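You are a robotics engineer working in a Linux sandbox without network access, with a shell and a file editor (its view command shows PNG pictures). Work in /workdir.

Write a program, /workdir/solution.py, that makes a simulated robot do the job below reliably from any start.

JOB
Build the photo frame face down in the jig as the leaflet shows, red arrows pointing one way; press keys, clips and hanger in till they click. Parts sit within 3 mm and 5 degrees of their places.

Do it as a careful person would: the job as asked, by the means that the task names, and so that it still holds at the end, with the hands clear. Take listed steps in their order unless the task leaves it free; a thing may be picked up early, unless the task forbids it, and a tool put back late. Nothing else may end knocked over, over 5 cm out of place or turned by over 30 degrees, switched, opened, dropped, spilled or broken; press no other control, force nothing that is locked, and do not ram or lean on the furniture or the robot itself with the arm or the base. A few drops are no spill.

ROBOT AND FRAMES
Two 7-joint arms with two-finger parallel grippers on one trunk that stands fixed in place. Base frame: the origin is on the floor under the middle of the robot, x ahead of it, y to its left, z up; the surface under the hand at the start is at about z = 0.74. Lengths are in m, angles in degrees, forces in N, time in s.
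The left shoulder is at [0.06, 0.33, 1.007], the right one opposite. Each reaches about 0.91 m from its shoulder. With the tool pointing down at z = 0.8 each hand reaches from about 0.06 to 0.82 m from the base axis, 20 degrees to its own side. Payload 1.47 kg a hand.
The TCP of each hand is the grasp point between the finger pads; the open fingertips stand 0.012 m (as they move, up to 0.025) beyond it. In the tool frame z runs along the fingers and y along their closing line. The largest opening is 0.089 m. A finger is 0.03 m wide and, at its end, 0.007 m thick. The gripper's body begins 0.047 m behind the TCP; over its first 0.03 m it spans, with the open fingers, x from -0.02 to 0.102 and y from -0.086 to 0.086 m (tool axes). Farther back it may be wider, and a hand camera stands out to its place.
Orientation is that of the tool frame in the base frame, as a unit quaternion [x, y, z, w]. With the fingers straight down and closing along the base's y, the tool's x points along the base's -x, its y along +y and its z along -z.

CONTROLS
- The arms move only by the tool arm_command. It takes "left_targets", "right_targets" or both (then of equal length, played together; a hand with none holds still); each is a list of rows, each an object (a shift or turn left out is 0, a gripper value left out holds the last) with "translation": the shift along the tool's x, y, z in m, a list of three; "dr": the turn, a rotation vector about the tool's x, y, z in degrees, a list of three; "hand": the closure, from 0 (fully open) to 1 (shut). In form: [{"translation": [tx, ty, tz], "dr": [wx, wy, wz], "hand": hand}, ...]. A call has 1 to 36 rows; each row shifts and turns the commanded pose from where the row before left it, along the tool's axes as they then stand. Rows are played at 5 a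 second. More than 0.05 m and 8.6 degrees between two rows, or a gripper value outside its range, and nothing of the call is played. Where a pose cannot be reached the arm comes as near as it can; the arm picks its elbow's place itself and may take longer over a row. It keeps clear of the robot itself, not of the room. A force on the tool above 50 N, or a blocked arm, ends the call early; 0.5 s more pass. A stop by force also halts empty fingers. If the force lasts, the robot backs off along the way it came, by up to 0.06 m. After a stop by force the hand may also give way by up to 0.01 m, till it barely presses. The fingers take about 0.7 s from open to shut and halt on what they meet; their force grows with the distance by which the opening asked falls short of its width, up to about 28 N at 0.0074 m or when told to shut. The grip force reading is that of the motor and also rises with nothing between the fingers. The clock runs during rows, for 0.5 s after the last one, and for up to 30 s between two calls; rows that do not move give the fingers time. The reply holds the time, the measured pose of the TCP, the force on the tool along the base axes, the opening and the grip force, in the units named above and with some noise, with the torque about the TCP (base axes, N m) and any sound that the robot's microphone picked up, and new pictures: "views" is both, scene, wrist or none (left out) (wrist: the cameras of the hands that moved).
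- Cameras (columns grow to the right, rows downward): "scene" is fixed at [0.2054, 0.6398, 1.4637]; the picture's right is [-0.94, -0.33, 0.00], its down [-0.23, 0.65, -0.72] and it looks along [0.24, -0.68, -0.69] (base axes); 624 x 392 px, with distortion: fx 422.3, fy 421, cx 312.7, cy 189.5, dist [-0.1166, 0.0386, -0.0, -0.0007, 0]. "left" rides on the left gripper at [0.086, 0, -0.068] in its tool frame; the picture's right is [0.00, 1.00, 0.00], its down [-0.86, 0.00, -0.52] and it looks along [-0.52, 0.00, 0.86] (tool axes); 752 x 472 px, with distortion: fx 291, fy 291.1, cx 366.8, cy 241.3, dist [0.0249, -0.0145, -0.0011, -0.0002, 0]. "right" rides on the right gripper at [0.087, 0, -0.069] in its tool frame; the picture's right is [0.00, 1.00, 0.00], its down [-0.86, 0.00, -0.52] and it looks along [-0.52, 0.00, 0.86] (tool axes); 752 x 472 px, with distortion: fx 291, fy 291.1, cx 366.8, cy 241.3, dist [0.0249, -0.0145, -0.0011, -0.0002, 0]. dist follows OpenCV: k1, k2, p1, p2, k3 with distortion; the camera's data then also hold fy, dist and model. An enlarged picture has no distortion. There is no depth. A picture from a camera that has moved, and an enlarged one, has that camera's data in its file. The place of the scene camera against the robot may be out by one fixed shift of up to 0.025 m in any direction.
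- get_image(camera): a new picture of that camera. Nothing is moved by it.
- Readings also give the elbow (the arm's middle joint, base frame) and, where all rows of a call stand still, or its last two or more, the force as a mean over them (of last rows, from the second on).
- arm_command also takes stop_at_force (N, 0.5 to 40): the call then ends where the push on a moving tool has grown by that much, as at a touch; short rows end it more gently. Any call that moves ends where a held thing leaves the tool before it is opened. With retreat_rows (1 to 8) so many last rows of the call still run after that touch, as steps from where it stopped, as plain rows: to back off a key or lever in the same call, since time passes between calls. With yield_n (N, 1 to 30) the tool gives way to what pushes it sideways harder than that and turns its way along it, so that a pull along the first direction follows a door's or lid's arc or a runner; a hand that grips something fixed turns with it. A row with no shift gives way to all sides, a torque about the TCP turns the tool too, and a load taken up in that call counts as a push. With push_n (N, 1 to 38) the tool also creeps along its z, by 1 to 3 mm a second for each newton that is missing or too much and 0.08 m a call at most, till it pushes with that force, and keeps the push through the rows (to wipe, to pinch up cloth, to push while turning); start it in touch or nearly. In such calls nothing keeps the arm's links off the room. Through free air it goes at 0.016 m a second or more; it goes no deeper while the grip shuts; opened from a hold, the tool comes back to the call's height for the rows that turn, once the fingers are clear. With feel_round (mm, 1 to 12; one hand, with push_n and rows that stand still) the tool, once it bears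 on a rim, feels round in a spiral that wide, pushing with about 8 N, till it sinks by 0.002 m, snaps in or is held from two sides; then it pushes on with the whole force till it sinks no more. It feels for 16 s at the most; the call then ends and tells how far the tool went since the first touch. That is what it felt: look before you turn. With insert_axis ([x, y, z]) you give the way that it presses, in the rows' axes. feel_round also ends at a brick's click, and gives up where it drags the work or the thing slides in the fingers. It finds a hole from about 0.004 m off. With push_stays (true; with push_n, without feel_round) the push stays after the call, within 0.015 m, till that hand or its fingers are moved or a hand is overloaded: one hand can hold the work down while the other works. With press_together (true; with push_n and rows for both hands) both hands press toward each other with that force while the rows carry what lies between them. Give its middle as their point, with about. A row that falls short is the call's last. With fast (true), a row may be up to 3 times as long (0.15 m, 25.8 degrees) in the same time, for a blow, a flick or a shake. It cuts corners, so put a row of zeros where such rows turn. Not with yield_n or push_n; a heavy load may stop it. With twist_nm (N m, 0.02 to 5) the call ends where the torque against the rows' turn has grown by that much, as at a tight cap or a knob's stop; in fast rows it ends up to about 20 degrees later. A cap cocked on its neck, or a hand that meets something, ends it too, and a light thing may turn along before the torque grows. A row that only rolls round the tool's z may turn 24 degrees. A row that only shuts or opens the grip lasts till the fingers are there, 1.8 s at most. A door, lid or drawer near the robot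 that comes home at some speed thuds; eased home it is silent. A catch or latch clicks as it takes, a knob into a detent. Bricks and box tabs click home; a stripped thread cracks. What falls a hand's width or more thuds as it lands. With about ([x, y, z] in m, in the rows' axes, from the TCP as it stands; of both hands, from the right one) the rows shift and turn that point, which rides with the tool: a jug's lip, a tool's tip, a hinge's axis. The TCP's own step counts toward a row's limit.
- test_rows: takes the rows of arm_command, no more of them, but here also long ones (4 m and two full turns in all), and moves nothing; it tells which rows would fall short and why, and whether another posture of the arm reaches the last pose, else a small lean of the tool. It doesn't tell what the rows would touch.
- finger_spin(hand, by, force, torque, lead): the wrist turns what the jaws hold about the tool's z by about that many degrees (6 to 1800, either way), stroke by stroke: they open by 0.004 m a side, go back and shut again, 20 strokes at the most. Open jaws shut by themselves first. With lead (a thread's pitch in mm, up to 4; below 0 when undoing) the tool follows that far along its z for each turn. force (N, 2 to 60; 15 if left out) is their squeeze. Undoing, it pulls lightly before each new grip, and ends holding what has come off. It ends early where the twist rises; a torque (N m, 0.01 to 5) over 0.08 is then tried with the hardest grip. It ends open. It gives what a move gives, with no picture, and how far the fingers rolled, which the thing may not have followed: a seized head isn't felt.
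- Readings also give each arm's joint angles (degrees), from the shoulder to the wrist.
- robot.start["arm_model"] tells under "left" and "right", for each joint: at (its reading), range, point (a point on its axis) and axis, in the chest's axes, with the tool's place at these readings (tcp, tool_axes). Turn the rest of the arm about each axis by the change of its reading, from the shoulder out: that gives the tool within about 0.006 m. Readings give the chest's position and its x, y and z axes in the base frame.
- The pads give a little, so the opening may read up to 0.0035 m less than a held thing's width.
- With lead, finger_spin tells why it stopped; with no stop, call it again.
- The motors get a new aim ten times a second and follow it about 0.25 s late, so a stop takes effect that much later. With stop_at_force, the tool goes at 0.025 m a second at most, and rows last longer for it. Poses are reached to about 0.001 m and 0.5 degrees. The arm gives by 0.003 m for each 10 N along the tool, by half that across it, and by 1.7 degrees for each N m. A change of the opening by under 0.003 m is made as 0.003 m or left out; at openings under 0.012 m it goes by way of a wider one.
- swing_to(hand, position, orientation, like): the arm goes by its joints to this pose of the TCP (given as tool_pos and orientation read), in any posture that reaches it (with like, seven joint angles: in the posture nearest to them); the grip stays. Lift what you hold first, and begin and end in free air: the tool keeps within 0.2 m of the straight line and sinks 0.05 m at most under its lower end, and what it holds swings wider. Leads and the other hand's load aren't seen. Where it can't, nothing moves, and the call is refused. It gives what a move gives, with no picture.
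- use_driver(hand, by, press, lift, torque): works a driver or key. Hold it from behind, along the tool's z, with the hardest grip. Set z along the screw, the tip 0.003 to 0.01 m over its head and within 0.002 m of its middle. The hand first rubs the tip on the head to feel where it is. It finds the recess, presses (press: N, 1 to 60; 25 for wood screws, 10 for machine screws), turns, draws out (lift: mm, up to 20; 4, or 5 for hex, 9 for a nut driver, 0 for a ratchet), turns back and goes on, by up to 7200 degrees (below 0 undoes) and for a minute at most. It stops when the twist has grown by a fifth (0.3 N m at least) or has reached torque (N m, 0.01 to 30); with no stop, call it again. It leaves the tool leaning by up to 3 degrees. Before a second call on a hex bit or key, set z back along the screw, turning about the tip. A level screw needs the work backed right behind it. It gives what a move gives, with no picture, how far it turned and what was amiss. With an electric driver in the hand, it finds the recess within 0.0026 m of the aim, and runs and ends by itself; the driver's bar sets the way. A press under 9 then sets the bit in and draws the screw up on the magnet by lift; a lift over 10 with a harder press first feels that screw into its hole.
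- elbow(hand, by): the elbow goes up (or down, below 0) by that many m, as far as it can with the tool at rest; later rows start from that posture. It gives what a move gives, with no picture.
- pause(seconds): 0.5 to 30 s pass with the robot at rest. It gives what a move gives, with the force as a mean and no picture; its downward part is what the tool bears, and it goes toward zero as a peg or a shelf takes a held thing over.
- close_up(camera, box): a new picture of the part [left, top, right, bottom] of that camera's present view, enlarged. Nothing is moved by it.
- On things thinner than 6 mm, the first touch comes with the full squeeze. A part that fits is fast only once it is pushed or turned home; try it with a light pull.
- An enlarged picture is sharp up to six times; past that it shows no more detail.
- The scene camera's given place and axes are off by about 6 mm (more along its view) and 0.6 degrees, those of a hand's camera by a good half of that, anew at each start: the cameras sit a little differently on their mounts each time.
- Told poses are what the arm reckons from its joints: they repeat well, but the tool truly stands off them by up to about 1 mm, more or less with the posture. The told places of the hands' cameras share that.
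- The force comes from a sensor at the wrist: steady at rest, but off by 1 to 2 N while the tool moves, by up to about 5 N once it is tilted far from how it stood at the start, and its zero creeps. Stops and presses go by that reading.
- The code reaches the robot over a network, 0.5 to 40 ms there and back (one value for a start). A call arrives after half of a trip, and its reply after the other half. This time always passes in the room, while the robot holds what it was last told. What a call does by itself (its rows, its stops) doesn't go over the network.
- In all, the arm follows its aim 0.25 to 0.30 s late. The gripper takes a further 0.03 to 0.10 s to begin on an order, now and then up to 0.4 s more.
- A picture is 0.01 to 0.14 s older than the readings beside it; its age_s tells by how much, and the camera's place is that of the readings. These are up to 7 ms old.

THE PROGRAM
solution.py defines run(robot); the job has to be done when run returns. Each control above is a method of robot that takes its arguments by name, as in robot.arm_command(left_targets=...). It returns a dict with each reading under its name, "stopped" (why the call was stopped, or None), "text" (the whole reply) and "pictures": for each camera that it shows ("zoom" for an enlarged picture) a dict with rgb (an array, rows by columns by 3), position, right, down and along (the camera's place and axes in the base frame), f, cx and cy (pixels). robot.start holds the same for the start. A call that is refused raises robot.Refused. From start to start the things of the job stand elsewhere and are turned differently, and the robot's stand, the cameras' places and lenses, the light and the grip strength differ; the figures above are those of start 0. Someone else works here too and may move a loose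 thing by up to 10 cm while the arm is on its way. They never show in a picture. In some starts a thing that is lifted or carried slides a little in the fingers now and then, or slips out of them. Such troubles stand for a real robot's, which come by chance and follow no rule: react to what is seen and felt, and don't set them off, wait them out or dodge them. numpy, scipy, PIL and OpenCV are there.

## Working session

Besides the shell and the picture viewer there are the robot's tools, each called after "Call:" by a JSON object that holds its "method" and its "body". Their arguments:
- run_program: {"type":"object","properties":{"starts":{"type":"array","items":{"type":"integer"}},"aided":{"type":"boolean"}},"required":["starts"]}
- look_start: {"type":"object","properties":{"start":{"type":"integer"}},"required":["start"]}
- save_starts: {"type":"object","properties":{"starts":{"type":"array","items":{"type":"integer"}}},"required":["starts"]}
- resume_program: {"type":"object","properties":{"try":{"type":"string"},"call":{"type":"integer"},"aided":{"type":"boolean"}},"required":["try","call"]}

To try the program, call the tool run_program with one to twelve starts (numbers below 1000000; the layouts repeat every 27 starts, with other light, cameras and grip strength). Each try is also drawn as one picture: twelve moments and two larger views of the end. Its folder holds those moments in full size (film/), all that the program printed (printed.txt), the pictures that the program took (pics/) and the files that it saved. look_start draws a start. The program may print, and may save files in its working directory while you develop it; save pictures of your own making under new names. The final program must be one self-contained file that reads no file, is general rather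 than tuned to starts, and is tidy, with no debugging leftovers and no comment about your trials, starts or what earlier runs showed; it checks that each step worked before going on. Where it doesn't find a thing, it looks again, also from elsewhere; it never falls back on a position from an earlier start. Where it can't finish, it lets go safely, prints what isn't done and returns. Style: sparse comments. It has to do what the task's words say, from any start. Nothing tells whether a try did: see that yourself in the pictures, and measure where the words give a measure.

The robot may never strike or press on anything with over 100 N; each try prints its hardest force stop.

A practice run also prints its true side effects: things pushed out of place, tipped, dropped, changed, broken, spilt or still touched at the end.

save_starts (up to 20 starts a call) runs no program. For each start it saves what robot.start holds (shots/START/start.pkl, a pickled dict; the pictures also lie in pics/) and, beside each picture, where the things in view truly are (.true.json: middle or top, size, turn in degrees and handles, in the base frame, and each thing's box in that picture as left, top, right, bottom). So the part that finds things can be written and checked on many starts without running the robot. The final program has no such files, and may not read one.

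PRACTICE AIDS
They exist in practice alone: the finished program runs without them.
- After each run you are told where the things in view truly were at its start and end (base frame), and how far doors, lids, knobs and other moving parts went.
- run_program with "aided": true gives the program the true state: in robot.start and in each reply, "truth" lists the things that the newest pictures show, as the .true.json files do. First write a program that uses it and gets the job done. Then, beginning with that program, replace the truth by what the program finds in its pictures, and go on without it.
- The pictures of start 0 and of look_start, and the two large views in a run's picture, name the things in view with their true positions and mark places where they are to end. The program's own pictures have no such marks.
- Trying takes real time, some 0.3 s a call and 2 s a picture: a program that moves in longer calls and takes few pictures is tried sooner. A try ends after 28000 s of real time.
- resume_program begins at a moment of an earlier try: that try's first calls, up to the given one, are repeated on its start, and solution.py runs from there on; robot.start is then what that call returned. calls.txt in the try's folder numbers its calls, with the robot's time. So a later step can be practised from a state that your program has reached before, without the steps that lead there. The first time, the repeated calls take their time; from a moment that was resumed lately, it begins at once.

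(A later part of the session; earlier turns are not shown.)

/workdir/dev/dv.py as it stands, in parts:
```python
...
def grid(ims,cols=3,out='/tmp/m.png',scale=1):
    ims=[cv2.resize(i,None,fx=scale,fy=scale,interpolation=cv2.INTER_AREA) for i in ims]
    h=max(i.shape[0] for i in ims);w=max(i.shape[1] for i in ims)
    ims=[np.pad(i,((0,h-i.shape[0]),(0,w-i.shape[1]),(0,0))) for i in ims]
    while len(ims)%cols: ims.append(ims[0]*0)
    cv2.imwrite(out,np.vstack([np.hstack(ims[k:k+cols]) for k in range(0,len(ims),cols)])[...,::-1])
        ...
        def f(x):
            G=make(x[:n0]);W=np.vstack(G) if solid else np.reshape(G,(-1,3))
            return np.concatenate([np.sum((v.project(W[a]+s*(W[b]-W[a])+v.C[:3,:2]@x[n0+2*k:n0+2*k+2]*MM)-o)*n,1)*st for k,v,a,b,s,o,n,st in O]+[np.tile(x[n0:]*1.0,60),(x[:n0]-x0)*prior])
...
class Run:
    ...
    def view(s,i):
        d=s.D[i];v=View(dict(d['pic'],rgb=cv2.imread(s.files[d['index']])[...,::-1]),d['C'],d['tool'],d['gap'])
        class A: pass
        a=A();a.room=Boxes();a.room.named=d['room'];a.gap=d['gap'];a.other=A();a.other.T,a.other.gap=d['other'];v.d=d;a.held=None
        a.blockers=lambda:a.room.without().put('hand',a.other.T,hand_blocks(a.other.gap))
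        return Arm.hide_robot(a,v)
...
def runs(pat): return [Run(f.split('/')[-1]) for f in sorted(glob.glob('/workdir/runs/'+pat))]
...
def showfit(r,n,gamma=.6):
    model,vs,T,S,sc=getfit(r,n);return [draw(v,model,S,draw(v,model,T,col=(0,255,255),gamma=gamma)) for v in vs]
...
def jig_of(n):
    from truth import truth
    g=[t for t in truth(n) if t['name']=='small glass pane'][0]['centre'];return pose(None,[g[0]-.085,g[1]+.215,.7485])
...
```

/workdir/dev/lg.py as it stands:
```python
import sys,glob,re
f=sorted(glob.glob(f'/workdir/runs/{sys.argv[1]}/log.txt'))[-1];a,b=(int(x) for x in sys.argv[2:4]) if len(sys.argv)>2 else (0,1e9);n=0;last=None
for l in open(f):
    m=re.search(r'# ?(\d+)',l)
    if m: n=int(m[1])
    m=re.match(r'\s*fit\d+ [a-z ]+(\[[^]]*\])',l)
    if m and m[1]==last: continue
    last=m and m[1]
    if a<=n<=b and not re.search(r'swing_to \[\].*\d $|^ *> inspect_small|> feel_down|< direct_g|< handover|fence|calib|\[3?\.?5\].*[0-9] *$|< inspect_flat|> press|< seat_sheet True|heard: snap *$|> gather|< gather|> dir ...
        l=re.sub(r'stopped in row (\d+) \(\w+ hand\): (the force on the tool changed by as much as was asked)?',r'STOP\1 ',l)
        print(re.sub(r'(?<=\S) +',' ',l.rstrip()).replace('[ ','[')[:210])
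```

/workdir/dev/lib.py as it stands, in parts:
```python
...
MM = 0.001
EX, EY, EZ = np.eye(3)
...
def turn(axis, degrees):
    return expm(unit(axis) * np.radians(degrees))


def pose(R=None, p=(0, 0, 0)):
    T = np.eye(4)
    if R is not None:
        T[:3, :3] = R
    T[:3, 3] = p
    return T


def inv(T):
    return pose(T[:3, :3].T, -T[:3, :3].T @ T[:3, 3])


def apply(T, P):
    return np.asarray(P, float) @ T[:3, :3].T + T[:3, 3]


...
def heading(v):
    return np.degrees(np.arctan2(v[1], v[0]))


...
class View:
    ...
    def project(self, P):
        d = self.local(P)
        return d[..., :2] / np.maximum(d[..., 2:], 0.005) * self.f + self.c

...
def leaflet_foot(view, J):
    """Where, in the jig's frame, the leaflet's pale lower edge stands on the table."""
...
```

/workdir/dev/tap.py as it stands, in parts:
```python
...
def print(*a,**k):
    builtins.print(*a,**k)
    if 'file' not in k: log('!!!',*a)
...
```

```bash
cd /workdir && sed -i 's/|> feel_down|/|> feel_down|[lr] \\[(13|22|30|38|1)\\] .*[0-9] *$|/' dev/lg.py && python3 dev/lg.py 020_start90 325 353 | tail -9; python3 dev/lg.py 020_start95 590 625 | tail -8;  python3 dev/lg.py 020_start96 460 487 | tail -8; python3 dev/lg.py 020_start97 440 467 | tail -8; grep -h -o "heard: [a-z ]*" runs/020*/log.txt | sort | uniq -c
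cat > dev/t2.py <<'EOF'
from dv import *
grid(showfit(Run('020_start83'),76)+showfit(Run('020_start95'),70),2,scale=.8)
EOF
python3 dev/t2.py
```

```text
> put_small #331 right T[92. -67. 24.]
 fit51 marks [v63 v64] 0.77 [0.61 -0.86 1.27] [0.01 -0.03 0.16]
 fit58 key [v65] 0.76 [0.36 -0. -0.02] [0.06 0.05 -0.02] err [0.3 -0.6 -0.1] tilt 0/180 yaw 45/0.0
 # 344 r [3] [682.5 -145.8 810.8] [-0.4, 0.0, 0.1] 0.016 STOP11
 # 345 r [9, 3.5] [680.5 -143.8 802.9] [0.0, -0.2, 0.3] 0.016 the right tool went since the first touch: [-0.0027, 0.0015, -0.0077]|STOP2 it sank and bears again, or is held from two sides
 # 346 r [1] [680.7 -143.7 802.9] [0.1, -0.2, 1.9] 0.016
 # 353 r [3] [687.7 -150.7 802. ] [-0.5, -0.1, 0.0] 0.0 STOP18
 shut 0.0099 [-0.3 0.5 0.7]
> put_small #600 left T[-92. 67. 24.]
 fit84 marks [v114 v115] 0.94 [-0.06 -0.14 -0.36] [-0.02 -0.01 0.16]
 fit91 key [v116] 0.77 [0.73 0. -0.03] [-0.05 1.12 -0.15] err [0.4 0.7 -0.7] tilt 1/180 yaw 45/-180.0
 # 613 l [3] [449.7 32.4 809. ] [0.0, 0.4, 0.9] 0.0099 STOP8
 # 614 l [9, 3.5] [450.4 31.8 803. ] [-0.4, 0.7, 1.5] 0.0099 the left tool went since the first touch: [0.0002, 0.0001, -0.0061]|STOP2 it sank and bears again, or is held from two sides
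 # 615 l [1] [450.6 31.5 803. ] [0.1, 0.5, 0.9] 0.0099
 # 625 l [3] [453.5 35.2 802.5] [-0.3, 0.7, 1.3] 0.0 STOP16
> put_small #466 right T[92. 67. 24.]
 fit95 marks [v83 v84] 0.97 [0.77 -0.88 -0.43] [-0.02 0.03 -0.08]
 fit102 key [v85] 0.83 [-0.5 0.09 -0.02] [0.06 -0.68 0.37] err [0.4 -0.6 -0.4] tilt 1/178 yaw -46/-90.0
 # 475 r [3] [533.8 29.5 809.9] [-0.3, -0.5, 1.0] 0.0158 STOP10
 # 476 r [9, 3.5] [531.5 31.3 803. ] [0.1, -0.6, 1.6] 0.0158 the right tool went since the first touch: [-0.0025, 0.0015, -0.0065]|STOP2 it sank and bears again, or is held from two sides
 # 477 r [1] [531.5 31.4 803. ] [0.1, -0.3, 0.8] 0.0158
 # 487 r [3] [538.6 34.1 802.4] [-0.1, -0.5, 1.2] 0.0 STOP17
> put_small #445 left T[-92. -67. 24.]
 fit70 marks [v86 v87] 0.80 [-0.41 0.01 -0.42] [-0.06 0.02 -0.07]
 fit77 key [v88] 0.81 [0.18 0.01 -0.02] [-0.05 0.92 0.39] err [0.2 -0.5 0.4] tilt 1/179 yaw -45/90.0
 # 458 l [3] [499.9 -103.7 810.4] [-0.4, -0.2, 0.1] 0.0159 STOP10
 # 459 l [9, 3.5] [497.4 -103. 803.4] [-0.2, 0.2, 0.5] 0.0159 the left tool went since the first touch: [-0.0025, 0.0013, -0.0069]|STOP2 it sank and bears again, or is held from two sides
 # 460 l [1] [497.5 -103.1 803.4] [-0.6, 0.3, 2.6] 0.0159
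 # 467 l [3] [504. -99.3 802.6] [-0.4, 0.1, 0.4] 0.0 STOP17
     62 heard: snap
      2 heard: thud
```

View /tmp/m.png

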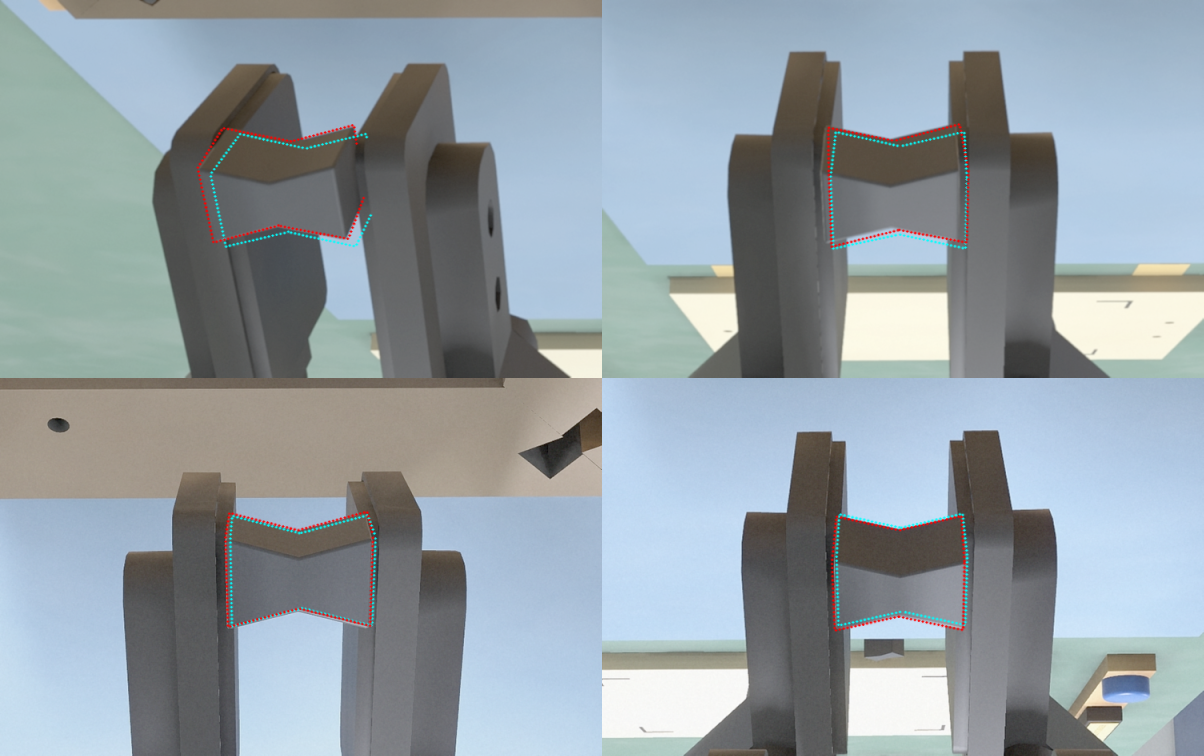

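```bash
cd /workdir; grep -A9 "put_small #331" runs/020_start90/log.txt | grep -v " fit" | cut -c1-200; grep -A22 "put_small #331" runs/020_start90/log.txt | grep -v " fit" | cut -c1-220| tail -12; echo; grep -h "\[9, 3.5\]\|\[12, 3.5\]" runs/020_start{82,83,85,87,88,95,101,102}/log.txt | cut -c1-200; sed -n 344,353p runs/020_start90/calls.txt | cut -c1-200
```

```text
> put_small #331 right T[ 92. -67.  24.]
 # 344 r  [3] [ 682.5 -145.8  810.8] [-0.4, 0.0, 0.1] 0.016 stopped in row 11 (right hand): the force on the tool changed by as much as was asked
--
> put_small #3310 right T[ 92. -67.  24.]
 # 3323 r  [3] [ 690.6 -154.7  808.8] [0.5, -0.2, -0.2] 0.016 stopped in row 10 (right hand): the force on the tool changed by as much as was asked
 # 3324 r  [9, 3.5] [ 688.2 -157.9  808.7] [-1.7, -2.4, 7.9] 0.016 the right tool went since the first touch: [-0.0032, -0.0033, -0.0001]
 # 3325 r  [1] [ 687.1 -157.6  808.6] [-0.1, -0.9, 1.8] 0.016 
 # 364 r  [3] [ 687.4 -149.9  801.9] [-0.3, -0.3, 0.0] 0.0 stopped in row 18 (right hand): the force on the tool changed by as much as was asked
 # 365 r  [13] [ 687.2 -150.   801.8] [-1.8, -0.9, 14.9] 0.0 
--
> put_small #3310 right T[ 92. -67.  24.]
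 # 3323 r  [3] [ 690.6 -154.7  808.8] [0.5, -0.2, -0.2] 0.016 stopped in row 10 (right hand): the force on the tool changed by as much as was asked
 # 3324 r  [9, 3.5] [ 688.2 -157.9  808.7] [-1.7, -2.4, 7.9] 0.016 the right tool went since the first touch: [-0.0032, -0.0033, -0.0001]
 # 3325 r  [1] [ 687.1 -157.6  808.6] [-0.1, -0.9, 1.8] 0.016 
< put_small False 0.6s
> put_small #3327 right T[ 92. -67.  24.]
 # 3340 r  [3] [ 692.2 -154.3  808.7] [0.5, -0.4, -0.4] 0.016 stopped in row 11 (right hand): the force on the tool changed by as much as was asked
 # 3341 r  [9, 3.5] [ 684.1 -154.7  808.5] [1.0, -3.5, 6.9] 0.016 the right tool went since the first touch: [-0.0087, -0.0006, 0.0001]
 # 3342 r  [1] [ 682.1 -152.7  808.6] [1.1, -0.5, 1.3] 0.016 

 # 365 l  [9, 3.5] [583.3  39.5 802.8] [-7.3, -8.8, 10.6] 0.01 the left tool went since the first touch: [-0.0044, 0.0017, -0.0048]
 # 405 l  [9, 3.5] [397.7 -95.7 802.7] [0.3, 0.8, 0.6] 0.01 the left tool went since the first touch: [-0.0025, -0.0008, -0.0055]|stopped in row 2 (left hand): it sank and bears again, or is held from
 # 715 l  [9, 3.5] [492.8 -86.2 807.5] [0.1, 0.7, 2.3] 0.0048 the left tool went since the first touch: [-0.0027, -0.0004, -0.0057]|stopped in row 2 (left hand): it sank and bears again, or is held fr
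 # 773 l  [9, 3.5] [487.8  30.3 807.1] [1.7, 0.6, 8.8] 0.0048 the left tool went since the first touch: [-0.0057, -0.003, -0.0002]
 # 902 l  [9, 3.5] [576.3 -30.4 808.4] [0.3, 0.2, 2.0] 0.0048 the left tool went since the first touch: [-0.0031, 0.0001, -0.0056]|stopped in row 2 (left hand): it sank and bears again, or is held fro
 # 958 l  [9, 3.5] [397.3 -33.4 806.6] [-0.1, 0.8, 2.6] 0.0048 the left tool went since the first touch: [-0.003, 0.0005, -0.0055]|stopped in row 2 (left hand): it sank and bears again, or is held fro
 # 529 r  [9, 3.5] [364.  -18.1 813. ] [0.9, -0.5, 1.8] 0.0 the right tool went since the first touch: [0.0053, -0.0008, -0.0001]|stopped in row 2 (right hand): the held thing left the tool
 # 686 r  [9, 3.5] [341.2  -2.9 802.6] [0.2, -0.1, 2.0] 0.016 the right tool went since the first touch: [0.0007, -0.0021, -0.0069]|stopped in row 2 (right hand): it sank and bears again, or is held f
 # 1033 r  [9, 3.5] [446.1 -32.3 808.2] [1.1, -0.1, 9.2] 0.0047 the right tool went since the first touch: [-0.0003, -0.0055, -0.0003]
 # 1119 l  [9, 3.5] [522.1 -86.6 806.4] [-0.7, 0.0, 1.6] 0.0047 the left tool went since the first touch: [-0.0028, -0.0029, -0.0058]|stopped in row 2 (left hand): it sank and bears again, or is held 
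 # 1158 r  [9, 3.5] [354.6 -86.3 807.5] [0.2, -0.3, 2.6] 0.0047 the right tool went since the first touch: [0.0001, -0.0048, -0.0057]|stopped in row 2 (right hand): it sank and bears again, or is held
 # 264 l  [9, 3.5] [732.2 -45.7 806.8] [-0.6, -0.4, -0.4] 0.016 the left tool went since the first touch: [-0.0029, 0.001, 0.0003]|stopped in row 2 (left hand): it sank and bears again, or is held fro
 # 415 r  [9, 3.5] [547.2 -56.5 803.1] [6.3, 4.2, 7.2] 0.016 the right tool went since the first touch: [-0.001, -0.0042, 0.0]
 # 810 r  [9, 3.5] [642.4 -45.4 808.7] [0.2, -0.6, 1.7] 0.0048 the right tool went since the first touch: [-0.0015, 0.0024, -0.0056]|stopped in row 2 (right hand): it sank and bears again, or is held 
 # 989 r  [9, 3.5] [728.5  14.6 809. ] [-0.1, -0.1, 1.2] 0.0051 the right tool went since the first touch: [0.0015, -0.003, -0.0056]|stopped in row 2 (right hand): it sank and bears again, or is held 
 # 679 l  [9, 3.5] [ 446.7 -185.6  807.8] [-4.0, 4.8, 9.7] 0.0049 the left tool went since the first touch: [0.0013, -0.0018, -0.0003]
 # 853 l  [9, 3.5] [ 355.  -132.   806.2] [-0.9, -0.2, 1.5] 0.0049 the left tool went since the first touch: [-0.0005, 0.0009, -0.0052]|stopped in row 2 (left hand): it sank and bears again, or is hel
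 # 466 r  [9, 3.5] [550.3  86.4 803.1] [-2.5, -2.3, 8.0] 0.0159 the right tool went since the first touch: [0.0004, -0.0027, 0.0]
 # 614 l  [9, 3.5] [450.4  31.8 803. ] [-0.4, 0.7, 1.5] 0.0099 the left tool went since the first touch: [0.0002, 0.0001, -0.0061]|stopped in row 2 (left hand): it sank and bears again, or is held fro
 # 740 r  [9, 3.5] [490.1  28.9 803. ] [0.2, 0.6, 1.5] 0.0099 the right tool went since the first touch: [-0.0004, -0.0046, -0.0033]|stopped in row 2 (right hand): it sank and bears again, or is held 
 # 1530 l  [9, 3.5] [305.3 -32.3 809.1] [1.0, 0.2, 0.7] 0.005 the left tool went since the first touch: [0.0003, 0.0001, -0.0056]|stopped in row 2 (left hand): it sank and bears again, or is held from
 # 914 l  [9, 3.5] [495.5  33.4 806.8] [0.8, 0.3, 0.5] 0.0048 the left tool went since the first touch: [0.0001, 0.0034, -0.0055]|stopped in row 2 (left hand): it sank and bears again, or is held from
 # 973 l  [9, 3.5] [563.1 -32.5 807. ] [1.1, 3.6, 10.0] 0.0048 the left tool went since the first touch: [-0.0108, 0.0006, -0.0003]
344 569.2 s arm_command
345 576.8 s arm_command
346 578.6 s arm_command
347 580.0 s arm_command
348 580.9 s arm_command
349 582.1 s arm_command
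350 583.3 s arm_command
351 584.9 s arm_command
352 585.7 s arm_command
353 589.8 s arm_command
```

```bash
cd /workdir && grep -h -B14 "> press" runs/020_start{82,83,85,87,88,95,101,102}/log.txt | grep "# .*\[3\]" | awk '{print $7,$8,$9,$10,$11,$12,$13,$14,$15}' | grep "0.01[56]\|0.009\|0.01 " | head -40 | paste - - ; grep -h -A4 "> press" runs/020_start{82,83,85,87}/log.txt | grep "#.*\[" | cut -c1-110 | sed 's/stopped in row/S/;s/(.*//' | head -24
```

```text
-101.7 802.9] [0.4, 0.0, 0.6] 0.01 stopped in row	807.7] [0.4, 0.0, 0.9] 0.01 stopped in row 11
808.4] [0.2, 0.3, 0.7] 0.01 stopped in row 10	803. ] [0.4, -0.1, 0.4] 0.0159 stopped in row
806. ] [-0.3, -0.5, 1.2] 0.0092 stopped in row	-145. 803.1] [-0.1, 0.0, 0.9] 0.01 stopped in row
803.1] [-0.4, 0.0, 1.0] 0.01 stopped in row 20	-154.5 805.6] [1.2, -0.8, 0.6] 0.016 stopped in row
809.9] [0.5, -0.4, 0.8] 0.016 stopped in row 6	811.5] [-1.0, -0.3, -0.7] 0.016 stopped in row 12
804.9] [-0.3, -0.7, -0.3] 0.0099 stopped in row 19	810. ] [0.0, -0.4, 0.4] 0.016 stopped in row
802.8] [-0.5, -1.0, -0.2] 0.0099 stopped in row 19	-202.4 802.6] [0.1, 0.4, 1.0] 0.0101 stopped in row
802.8] [-0.6, 0.1, 1.0] 0.0101 stopped in row 19	-205.9 803.2] [0.0, 0.1, 0.7] 0.0101 stopped in row
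803.5] [0.0, -0.1, 0.5] 0.0101 stopped in row 17	805.3] [0.5, -0.4, 0.2] 0.01 stopped in row 19
805.2] [-0.1, 0.7, 0.7] 0.01 stopped in row 19	803.3] [0.2, 0.9, 0.6] 0.01 stopped in row 19
810.6] [0.4, -0.5, -0.4] 0.0159 stopped in row 10	-102.4 805.1] [-0.2, -0.1, 1.4] 0.0159 stopped in row
803.5] [-0.3, 0.3, 1.4] 0.0099 stopped in row 18	-103.9 803.3] [-0.6, 1.0, 0.6] 0.0159 stopped in row
809. ] [0.0, 0.4, 0.9] 0.0099 stopped in row	803.2] [-0.1, -0.4, 1.5] 0.0158 stopped in row 21
806.8] [0.1, 0.1, 0.8] 0.0099 stopped in row 12	-103.9 803.4] [0.1, -0.3, 1.5] 0.0158 stopped in row
803.2] [0.3, 0.5, 0.7] 0.0099 stopped in row 17	-104.5 802.8] [-0.1, 0.1, 0.5] 0.0099 stopped in row
803. ] [-0.1, 0.1, 0.3] 0.0099 stopped in row	803. ] [-0.2, 0.7, -0.1] 0.0099 stopped in row
802.7] [0.7, 0.1, 0.1] 0.0099 stopped in row 18	
> press #329 left T[589. -98. 777.] 0
 # 332 l  [3] [589.3 -97.6 803.3] [0.0, 0.3, 0.8] 0.0 S 16 
 # 333 l  [13] [589.1 -97.  802. ] [0.4, -0.3, 13.0] 0.0 heard: snap
 # 334 l  [1] [588.7 -97.1 802.2] [0.0, 0.0, 0.9] 0.0 
> press #369 left T[588.  36. 778.] 1
 # 373 l  [3] [588.2  35.4 803.1] [0.4, 0.2, 1.1] 0.0 S 16 
 # 374 l  [13] [588.3  36.  801.7] [0.4, 0.0, 13.1] 0.0 heard: snap
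 # 375 l  [1] [588.1  36.3 802. ] [0.0, 0.1, 0.5] 0.0 
> press #409 left T[403. -98. 778.] 2
 # 414 l  [3] [402.8 -99.4 803.3] [0.2, 0.4, 0.7] 0.0 S 16 
 # 415 l  [13] [402.7 -98.8 802. ] [-0.7, 1.1, 14.4] 0.0 heard: snap
 # 416 l  [1] [402.7 -98.3 802. ] [0.2, 0.3, 0.2] 0.0 
> press #450 left T[402.  36. 778.] 3
 # 454 l  [3] [401.7  35.7 803.3] [0.1, 0.2, 1.5] 0.0 S 14 
 # 455 l  [13] [401.8  35.9 802.1] [-1.1, 1.9, 15.2] 0.0 heard: snap
 # 456 l  [1] [401.7  36.1 802.2] [0.3, -0.1, 0.3] 0.0 
> press #723 left T[495. -92. 788.] 4
> gather #723 clip 3 [-110. -230.    5.]
> direct_grasp #723 <clip [-204. -125.   -4.] up [ 0.96 -0.07 -0.27] err [ 0.9  0.5 -0.8] tilt 106/106 yaw 2/-
> direct_grasp #723 <clip [-204. -125.   -4.] up [ 0.96 -0.07 -0.27] err [ 0.9  0.5 -0.8] tilt 106/106 yaw 2/-
> press #781 left T[494.  30. 788.] 5
> gather #781 clip 2 [-110. -230.    5.]
> direct_grasp #781 <clip [ 112. -362.    5.] up [-0.96 -0.07 -0.27] err [ 0.8  0.3 -1.2] tilt 106/106 yaw 103
> direct_grasp #781 <clip [ 112. -362.    5.] up [-0.96 -0.07 -0.27] err [ 0.8  0.3 -1.2] tilt 106/106 yaw 103
```

```bash
cd /workdir
python3 dev/lg.py 020_start88 500 620 | grep -v "^ *> wiggle" | cut -c1-150 | tail -42; grep -c INJECT runs/020*/log.txt | tr '\n' ' '; for s in 82 83 85 87 101 102; do echo; echo -n "$s: "; grep "INJECT\|> seat_sheet\|> wiggle.* 1$" runs/020_start$s/log.txt | cut -c1-28 | tr -s ' ' | tr '\n' ' '; done
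```

```text
> put_sheet #511 right T[0. 0. 22.]
 fit91 glass [v88 v89] 0.82 [1.12 -0.42 -0.05] [0.48 1.98 -0.48] err [-1.6 0.5 -0.7] tilt 57/56 yaw -179/90.0
 # 523 r [1.5] [647.7 2.7 875. ] [-0.2, -0.4, 0.1] 0.0019 STOP9
> seat_sheet #527 glass T[0. 0. 22.]
  # 530 r [2] [645. -51. 799.] [0.3, -0.2, 0.2] 0.0596 STOP17
 < feel_down 0.7783 0.1s
  # 534 r [2] [645.6 18.4 798.2] [0.3, -0.1, 0.3] 0.0596 STOP17
 < feel_down 0.7775 0.0s
 > inspect_flat #535 [0. 0. 23.] [glass]
  # 544 r [2] [644.6 17.6 797.9] [0.2, -0.2, 0.3] 0.0603 STOP17
 < feel_down 0.7773 0.0s
  # 552 r [2] [646.6 -51.6 799.1] [0.3, -0.1, 0.3] 0.0599 STOP16
 < feel_down 0.7784 0.0s
  # 556 r [2] [645.7 19. 798. ] [0.3, -0.1, 0.4] 0.0599 STOP16
 < feel_down 0.7773 0.0s
 > inspect_flat #557 [0. 0. 23.] [glass]
  # 566 r [2] [645.9 17.1 798. ] [0.2, 0.3, 0.1] 0.0599 STOP17
 < feel_down 0.7773 0.0s
  # 574 r [2] [645.7 -51.7 799. ] [0.2, 0.0, 0.4] 0.0599 STOP16
 < feel_down 0.7783 0.0s
  # 578 r [2] [646.3 19.1 798. ] [0.0, -0.2, 0.0] 0.0599 STOP17
 < feel_down 0.7773 0.0s
 > inspect_flat #579 [0. 0. 23.] [glass]
  # 588 r [2] [644.7 17.5 798.1] [0.2, -0.1, 0.6] 0.0599 STOP17
 < feel_down 0.7774 0.1s
  # 596 r [2] [645.8 -50.7 799.1] [0.1, -0.2, 0.4] 0.0599 STOP16
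 < feel_down 0.7784 0.0s
  # 600 r [2] [646.1 18.3 798.1] [0.1, -0.2, 0.4] 0.0599 STOP17
 < feel_down 0.7774 0.0s
 > inspect_flat #601 [0. 0. 23.] [glass]
  # 610 r [2] [645.7 17.7 797.9] [0.3, -0.1, 0.5] 0.0599 STOP17
 < feel_down 0.7772 0.1s
!!! Stopped: the glass does not lie flat in the frame.
!!! Not done: glass, photo, back, clip 1, clip 2, clip 3, clip 4, hanger.
!!! calls 616 pics 98 t 1022 cpu 46 real 1339
runs/020_start101/log.txt:0 runs/020_start102/log.txt:0 runs/020_start82/log.txt:0 runs/020_start83/log.txt:0 runs/020_start85/log.txt:0 runs/020_start87/log.txt:0 runs/020_start88/log.txt:0 runs/020_start90/log.txt:0 runs/020_start91/log.txt:0 runs/020_start95/log.txt:0 runs/020_start96/log.txt:0 runs/020_start97/log.txt:0 
82: > seat_sheet #511 glass T[ 0 > seat_sheet #551 photo T[ 0 > seat_sheet #595 back T[ 0. 
83: > seat_sheet #759 glass T[ 0 > seat_sheet #802 photo T[ 0 > seat_sheet #847 back T[ 0. 
85: > seat_sheet #529 glass T[ 0 > seat_sheet #574 photo T[ 0 > seat_sheet #620 back T[ 0. 
87: > seat_sheet #462 glass T[ 0 > seat_sheet #509 photo T[ 0 > seat_sheet #556 back T[ 0. 
101: > seat_sheet #945 glass T[ 0 > seat_sheet #993 photo T[ 0 > seat_sheet #1037 back T[ 0 
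102: > seat_sheet #460 glass T[ 0  > wiggle #479 0.002 1 > seat_sheet #521 photo T[ 0 > seat_sheet #562 back T[ 0. 
```

```bash
cd /workdir
python3 dev/lg.py 020_start102 440 480 | grep -A3 put_sheet | head -5;  grep -m1 -B8 "no way to take" runs/020_start102/log.txt | cut -c1-180
cat > dev/t2.py <<'EOF'
from dv import *
r=Run('020_start102');d=r.D[-1];print(len(r.D),[k[:22] for k in d['room']])
J=r.extra;L=d['room']['leaflet'][0];print((inv(J)@L[0]).round(3),L[1])
ims=[cv2.imread(f)[...,::-1] for f in sorted(glob.glob(r.dir+'/film/*'))[-2:]];print([i.shape for i in ims]);grid(ims,2,scale=.6)
EOF
python3 dev/t2.py
```

```text
> put_sheet #441 right T[0. 0. 22.]
 fit84 glass [v82 v83] 0.96 [2.1 -1.18 -1.54] [0.29 -0.18 -0.15] err [-2.1 -1.1 0.6] tilt 56/56 yaw 179/90.0
 # 456 r [1.5] [479.4 -34.1 915. ] [0.9, 0.5, -0.3] 0.002 STOP9
> seat_sheet #460 glass T[0. 0. 22.]
 push True [-1.9, 2.6, 24.0] [-0.4 -0.3 -2. ] [0.7 0.5 2.1]
< put_small True 0.5s
> press #921 left T[495.  28. 788.] 5
< press True 0.0s
> gather #921 clip 2 [-110. -230.    5.]
> direct_grasp #921 <clip [ 166. -282.   -3.] up [ 0.95 -0.08 -0.29] err [-1.   0.  -0.4] tilt 107/106 yaw -64/118.0> T[86. -0. 30.] 0.003
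> direct_grasp #921 <clip [ 166. -282.   -3.] up [ 0.95 -0.08 -0.29] err [-1.   0.  -0.4] tilt 107/106 yaw -64/118.0> T[86. -0. 30.] 0.0015
> handover_grasps #921 <clip [ 166. -282.   -3.] up [ 0.95 -0.08 -0.29] err [-1.   0.  -0.4] tilt 107/106 yaw -64/118.0> T[86. -0. 30.] 0.0015
!!! Looking again: no way to take the clip.
193 ['leaflet', 'ground', 'fixtures', 'long rail 1', 'long rail 2', 'short rail 3', 'short rail 4', 'key 1', 'key 2', 'key 3', 'key 4', 'glass', 'photo', 'back', '<<run_path>.Part objec', 'clip 1', '<<run_path>.Part objec', 'clip 2']
[[ 0.91  0.    0.42  0.31]
 [ 0.    1.    0.    0.  ]
 [-0.42  0.    0.91  0.1 ]
 [ 0.    0.    0.    1.  ]] [0.08 0.3  0.16]
[(400, 640, 3), (400, 640, 3)]
```

View /tmp/m.png

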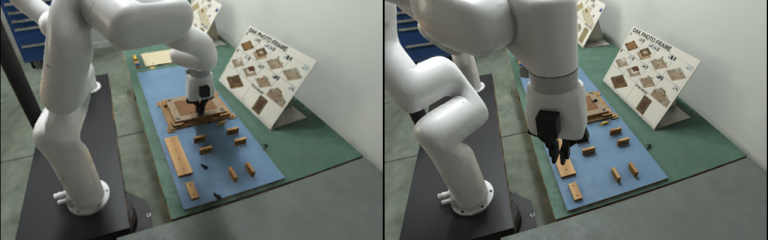

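```bash
cd /workdir; cat > dev/t2.py <<'EOF'
from dv import *
ims=[]
for r in runs('020*'):
    idx=[i for i,d in enumerate(r.D[:14]) if 'dist' in d['pic']];out=[]
    J=jig_of(int(r.name[9:])%27)
    for i in idx:
        v=r.view(i);f=leaflet_foot(v,J);out.append(None if f is None else (*(f[:2,3]*1000).round().astype(int).tolist(),int(heading(f[:,0]))))
        if f is None and i in idx[1::2]: ims.append(v.rgb)
    print(r.name,out)
grid(ims[:4],2,scale=.55)
EOF
python3 dev/t2.py; for s in 82 83 85 87 101 102; do python3 dev/lg.py 020_start$s | grep -A2 "> put_sheet" | grep -v "^--\|put_sheet" | cut -c1-100 | paste - - | sed 's/\[v[^]]*\]//;s/tilt.*# [0-9]*//;s/\] \[[-0-9., ]*\] 0.00[0-9]* / /'; done
```

```text
020_start101 [(200, -20, 6), None, (201, 39, 6), None, (298, 150, 10)]
020_start102 [(220, 0, 4), None, (220, 10, 2), None, None]
020_start82 [(206, -30, -3), None, (211, 8, -4), None, (207, -87, -3)]
020_start83 [(204, 20, -7), None, (208, 20, -7), None, None]
020_start85 [(178, -80, 2), None, None, None, (308, 150, 14)]
020_start87 [(207, -62, 4), None, (207, -36, 5), None, None]
020_start88 [(218, -37, -12), None, (275, -150, 12), None, (235, 150, 0)]
020_start90 [(219, 50, 10), None, None, None, None]
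020_start91 [(185, 75, 2), None, (192, 80, 1), None, None]
020_start95 [(195, -40, 0), None, None, None, (194, -88, 0)]
020_start96 [(220, 0, 2), None, (216, 70, 1), None, (222, 145, 0)]
020_start97 [(224, -40, -2), None, None, None, (218, -150, -3)]
 fit84 glass  0.94 [1.29 -1.22 -1.4 ] [0.61 -0.39 -0.12] err [-0.1 1.4 -0. ]  r [1.5] [478.7 -31.7 908.3 STOP21
 fit95 photo  0.99 [-0.9 1.1 1.08] [0.63 -0.22 0.06] err [0.6 -0.5 0.4]  r [1.5] [496.3 -59. 860.2 STOP21
 fit106 back  0.94 [0.71 0.65 0.51] [1.02 -0.56 -0.28] err [0.1 -0.5 0.4]  r [1.5] [494.5 -67.7 853.3 STOP19
 fit101 glass  0.93 [0.54 0.58 -0.67] [-0.7 -0.18 0.25] err [1.3 0.9 -0.6]  r [1.5] [462.5 -81.3 907.3 STOP23
 fit112 photo  0.99 [-1.97 1.43 0.69] [0.55 -0.06 0.46] err [0. -0.3 0.5]  r [1.5] [446.9 -110.6 859.6 STOP24
 fit123 back  0.93 [-1.51 -1.52 0.25] [0.73 0.28 0.78] err [0.4 -0.3 0.5]  r [1.5] [447.1 -117. 850.9 STOP22
 fit91 glass  0.99 [-0.4 1.78 -0.52] [-0.42 -0.08 -0.06] err [0.5 -1. 0.1]  r [1.5] [643. 13.3 870.7 STOP24
 fit102 photo  0.98 [0.81 -1.67 0.31] [-0.79 0.11 0.21] err [0. 0.2 -0.7]  l [1.5] [642.8 53.2 847.3] [-0.8, 0.2, 0.3] 0.0019
 fit113 back  0.98 [-1.4 0.37 -1.2 ] [-0.9 -0.29 0.02] err [-0.6 -0.4 -0.4]  r [1.5] [593.6 16.7 882.6 STOP22
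 fit88 glass  0.99 [-0.78 -0.46 -1.17] [0.15 0.16 -0.17] err [-0.3 -0. -1.5]  r [1.5] [460.1 -130.4 906.7 STOP24
 fit99 photo  0.98 [-0.84 -0.5 -0.33] [0.58 -0.13 0.18] err [-0.9 -1.4 0.2]  r [1.5] [444.5 -157.5 858.3 STOP23
 fit110 back  0.92 [-1.08 -0.01 -0.65] [0.83 -0.51 -0.06] err [-1.1 -1.6 -0.6]  r [1.5] [444. -168.1 851.3 STOP21
 fit129 glass  0.98 [0.53 0.71 -1.05] [0.11 -0.17 0.27] err [1.1 -0.2 -0.8]  r [1.5] [410.6 -33.1 907.9 STOP24
 fit140 photo  0.99 [-0.89 0.08 -0.42] [0.49 0.06 0.13] err [0.1 -0.4 0.4]  r [1.5] [394.9 -61.1 859.2 STOP22
 fit151 back  0.93 [0.05 -1.03 -0.77] [0.56 0.1 0.16] err [0.4 -1.3 0.2]  r [1.5] [394.2 -68.9 850.5 STOP21
 fit84 glass  0.96 [2.1 -1.18 -1.54] [0.29 -0.18 -0.15] err [-2.1 -1.1 0.6]  r [1.5] [479.4 -34.1 915.  STOP9
 fit95 photo  0.98 [-1.43 0.79 0.85] [0.62 -0.12 0.1 ] err [-0.9 -1.1 0.2]  r [1.5] [496.9 -60.9 858.8 STOP23
 fit106 back  0.92 [-0.82 -0.32 0.29] [0.71 0.33 0.65] err [-1. -2.2 0.4]  r [1.5] [495.5 -69.1 850.8 STOP21
```

View /tmp/m.png

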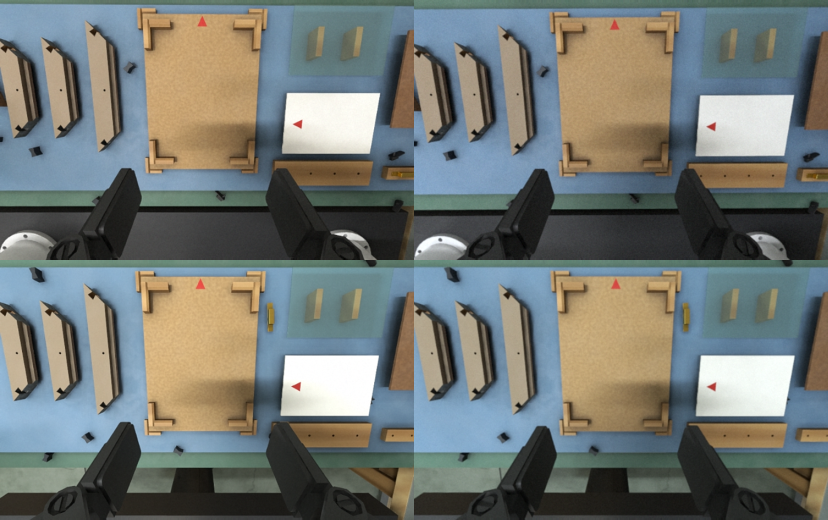

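```bash
cd /workdir && cat > dev/t2.py <<'EOF'
from dv import *
ims=[]
for r in runs('020*'):
    J=jig_of(int(r.name[9:])%27);v=r.view(0);f=leaflet_foot(v,J);im=v.rgb.copy()
    S=J@f@pose(turn(EY,25));uv=v.project(apply(S,np.array([[0,-225,100],[0,-225,0],[0,225,0],[0,225,100]])*MM));cv2.polylines(im,[uv.astype('i4')],False,(255,0,0),2);ims.append(im[:250,100:650])
grid(ims,3,scale=.6)
EOF
python3 dev/t2.py
```

```text
(no output)
```

View /tmp/m.png

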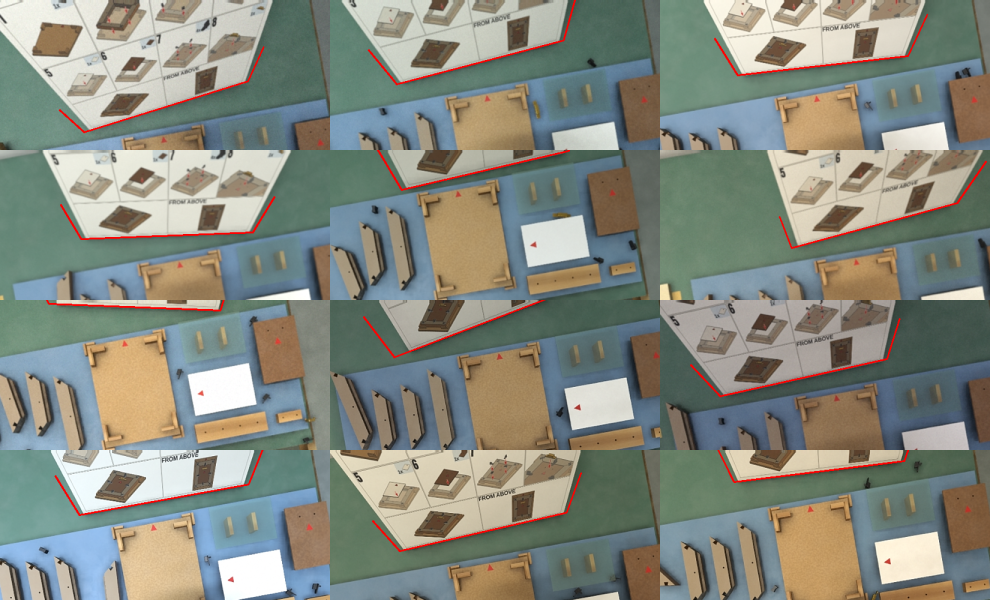

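```bash
cd /workdir; for s in 83 97 101; do echo == $s; python3 dev/lg.py 020_start$s 2>/dev/null | grep -B3 "slipped out" | grep -v "fit\|^--" | cut -c1-110 | head -12; done; for s in 96 101; do echo == $s; python3 dev/lg.py 020_start$s 2>/dev/null | grep -m1 -B42 "rail does not go" | grep -v wiggle | cut -c1-150 | head -14; done
```

```text
== 83
 # 528 r [3] [358.2 -18.1 813.3] [0.5, -0.6, 0.4] 0.016 STOP4
 # 529 r [9, 3.5] [364. -18.1 813. ] [0.9, -0.5, 1.8] 0.0 the right tool went since the first touch: [0.0053, 
!!! Looking again: the key slipped out.
 shut 0.0092 [-0.1 2. 2. ]
 # 1373 l [] [484.1 -70.2 854.4] [-0.1, 0.5, 0.5] 0.052 STOP2 the held thing left the tool
!!! Looking again: the hanger slipped out.
== 97
 shut 0.0299 [-0.1 -0.1 0.1]
> put_rail #130 left T[89. 0. 10.]
 # 131 l [] [646. 106.8 844. ] [-0.4, 0.3, 0.0] 0.0 STOP10 the held thing left the tool
!!! Looking again: the short rail slipped out.
 shut 0.0099 [-0.2 -0.2 0. ]
> put_small #384 left T[-92. -67. 24.]
 # 385 l [] [464.1 -59.1 838.9] [0.1, 0.0, 0.0] 0.0 STOP13 the held thing left the tool
!!! Looking again: the key slipped out.
 shut 0.0159 [0.9 0.6 -0.2]
> put_small #1986 right T[-92. -67. 24.]
 # 1987 r [] [462.5 -2.4 844.4] [1.1, 0.7, 0.0] 0.0 STOP17 the held thing left the tool
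!!! Looking again: the key slipped out.
== 101
 shut 0.03 [0.1 0.6 2.3]
> put_rail #70 left T[0. -64. 10.]
!!! Looking again: the long rail slipped out.
 shut 0.0033 [-0.2 -0.2 1.9]
> hand_over #1274 <G right w3.4 0.68 z[0.99 0. 0.11] in[17.23 0. 21.24]> <G left w4.9 2.02 z[0. 0. -1.] in[4. 
 # 1275 r [] [345.2 -279.3 828. ] [-0.3, 0.0, 1.9] 0.0 STOP14 the held thing left the tool
!!! Looking again: the clip slipped out.
 shut 0.0033 [-0.5 0.4 2.1]
> set_down #1446 right
 # 1447 r [] [288.8 -168.9 963.9] [-0.6, -0.2, 1.8] 0.0 heard: thud|STOP25 the held thing left the tool
!!! Looking again: the clip slipped out.
== 96
> locate #0
< locate None 4.9s
 > inspect_flat #35 [10. 236. 10.] [long rail short rail]
 > inspect_flat #54 [-70. 413. 13.] [long rail short rail]
> pick #61 <long rail [-9. 173. 10.] up [-0. -0.01 1. ] err [0.6 -0.3 -0. ] tilt 1/0 yaw 9/9.0> <G left w30.0 1.81 z[0. 0. -1.] in[-0. 3. 38.67]>
 fit0 long rail [v17 v18] 1.00 [-0.9 0.39 -0.37] [0.1 -0.16 0.05] err [-0.3 0. -0.4] tilt 0/0 yaw 9/9.0
 shut 0.03 [-0.1 0.1 0.2]
> put_rail #77 left T[0. -64. 10.]
 fit1 marks [v19 v20] 0.88 [0.48 0.29 0.2 ] [0. -0.04 0.17]
 fit8 long rail [v21] 0.63 [-0.22 -0.2 -2.03] [-0.51 1.65 -0.45] err [-58.8 -0.4 2. ] tilt 2/1 yaw -180/180.0
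 # 91 l [5] [444.9 -99. 802.2] [-0.3, 0.3, 1.3] 0.03 STOP9
 # 94 l [6] [445.1 -98.4 799.8] [-0.7, 0.4, 1.6] 0.03 STOP9
 # 97 l [6] [446. -99.6 799.4] [-0.3, 0.3, 1.0] 0.03 STOP5
 # 100 l [6] [448.3 -99.6 799.5] [-0.5, 0.3, 0.6] 0.03 STOP7
== 101
 > inspect_flat #90 [-43. -57. 12.] [long rail short rail]
 > inspect_flat #111 [-192. -273. 9.] [long rail short rail]
 > inspect_flat #125 [-199. 97. 7.] [long rail short rail]
 > inspect_flat #136 [-201. 46. 13.] [long rail short rail]
 > inspect_flat #160 [3. -432. 3.] [long rail short rail]
 > inspect_flat #175 [-142. 583. 6.] [long rail short rail]
> pick #181 <long rail [80. 397. 11.] up [-0. -0.04 1. ] err [0.2 0.8 -0. ] tilt 2/0 yaw -164/-164.0> <G left w30.0 1.81 z[0. 0. -1.] in[0. -3. 38.67]
 fit8 long rail [v43 v44] 0.99 [-0.08 -0.87 0.1 ] [-0.33 -0.21 -0.01] err [0.1 -0. 0.1] tilt 2/0 yaw -164/-164.0
 shut 0.03 [0.4 0. -0.1]
> put_rail #197 left T[0. -64. 10.]
 fit9 marks [v45 v46] 0.91 [-0.37 0.14 -0.29] [-0. 0. 0.05]
 fit16 long rail [v47] 0.94 [-0.28 -0.06 0.42] [-0.22 -0.31 -0.08] err [0.2 0.3 -0.2] tilt 0/2 yaw 180/180.0
 # 210 l [5] [395.2 -100.1 814.5] [0.5, 0.2, 0.8] 0.03 STOP6
 # 213 l [6] [393.1 -100. 814.6] [0.4, 0.3, 0.7] 0.03 STOP5
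```

```bash
cd /workdir && python3 dev/lg.py 020_start96 100 230 | grep -v "wiggle\|# " | cut -c1-170 | head -16;  python3 dev/lg.py 020_start83 1345 1380 | cut -c1-190; sed -n 1368,1376p runs/020_start83/calls.txt | tr '\n' ';'; cat > dev/t2.py <<'EOF'
from dv import *
r=Run('020_start96');a=showfit(r,8);r2=Run('020_start101');i=[k for k,d in enumerate(r2.D) if 90<d['call']<=100]
grid(a+showfit(r,0)[1:]+[r2.view(k).rgb for k in i[:2]],2,scale=.65);print(i)
EOF
python3 dev/t2.py
```

```text
< put_rail False 0.5s
> put_rail #102 left T[0. -64. 10.]
 fit13 marks [v22 v23] 0.86 [0.33 -0.36 0.2 ] [0. -0.01 -0.07]
 fit20 long rail [v24] 0.60 [-0.93 -0.23 -2.04] [-0.6 -0.99 -0.15] err [-58.1 -0.3 -1.5] tilt 1/5 yaw -180/180.0
< put_rail False 0.3s
> put_rail #128 left T[0. -64. 10.]
 fit25 marks [v25 v26] 0.88 [0.17 -0.73 0.59] [0. -0.01 -0.09]
 fit32 long rail [v27] 0.63 [-0.01 -0.04 0.34] [-0.09 -2.19 0.01] err [-57.8 -0.2 -0.9] tilt 2/5 yaw 180/179.0
< put_rail False 0.3s
!!! Looking again: the long rail does not go in.
> set_down #151 left
 > inspect_flat #160 [-72. 140. 10.] [long rail short rail]
> pick #168 <long rail [-72. 141. 10.] up [-0. -0. 1.] err [-0.6 -0.8 -0.5] tilt 0/0 yaw -1/-1.0> <G left w30.0 1.82 z[0. 0. -1.] in[-0. 3. 38.67]>
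 fit37 long rail [v31 v32] 1.00 [-0.05 0.45 0.16] [-0.08 -0.13 0.04] err [-0.7 -0.3 -0.3] tilt 0/0 yaw -1/-1.0
 shut 0.03 [-0.2 -0.1 0.1]
> put_rail #186 left T[0. -64. 10.]
 shut 0.046 [-0.5 0.2 2.9]
> hand_over #1355 <G left w46.0 1.72 z[0. -1. 0.03] in[6.4 0. 19.87]> <G right w8.0 2.01 z[0. 0. -1.] in[3. 0. 26.37]> T[483. -80. 837.]
 fit185 hanger [v236 v237] 0.67 [1.86 -1.67 1.51] [-3. -1.38 -2.69] err [1.1 -2.3 1.4] tilt 43/46 yaw -2/0.0
 shut 0.0092 [-0.1 2. 2. ]
 # 1373 l [] [484.1 -70.2 854.4] [-0.1, 0.5, 0.5] 0.052 STOP2 the held thing left the tool
!!! Looking again: the hanger slipped out.
1368 2424.4 s arm_command;1369 2427.3 s arm_command;1370 2428.0 s arm_command;1371 2428.7 s arm_command;1372 2430.3 s arm_command;1373 2431.0 s arm_command;1374 2432.1 s pause;1375 2433.2 s arm_command;1376 2434.1 s arm_command;[21, 22]
```

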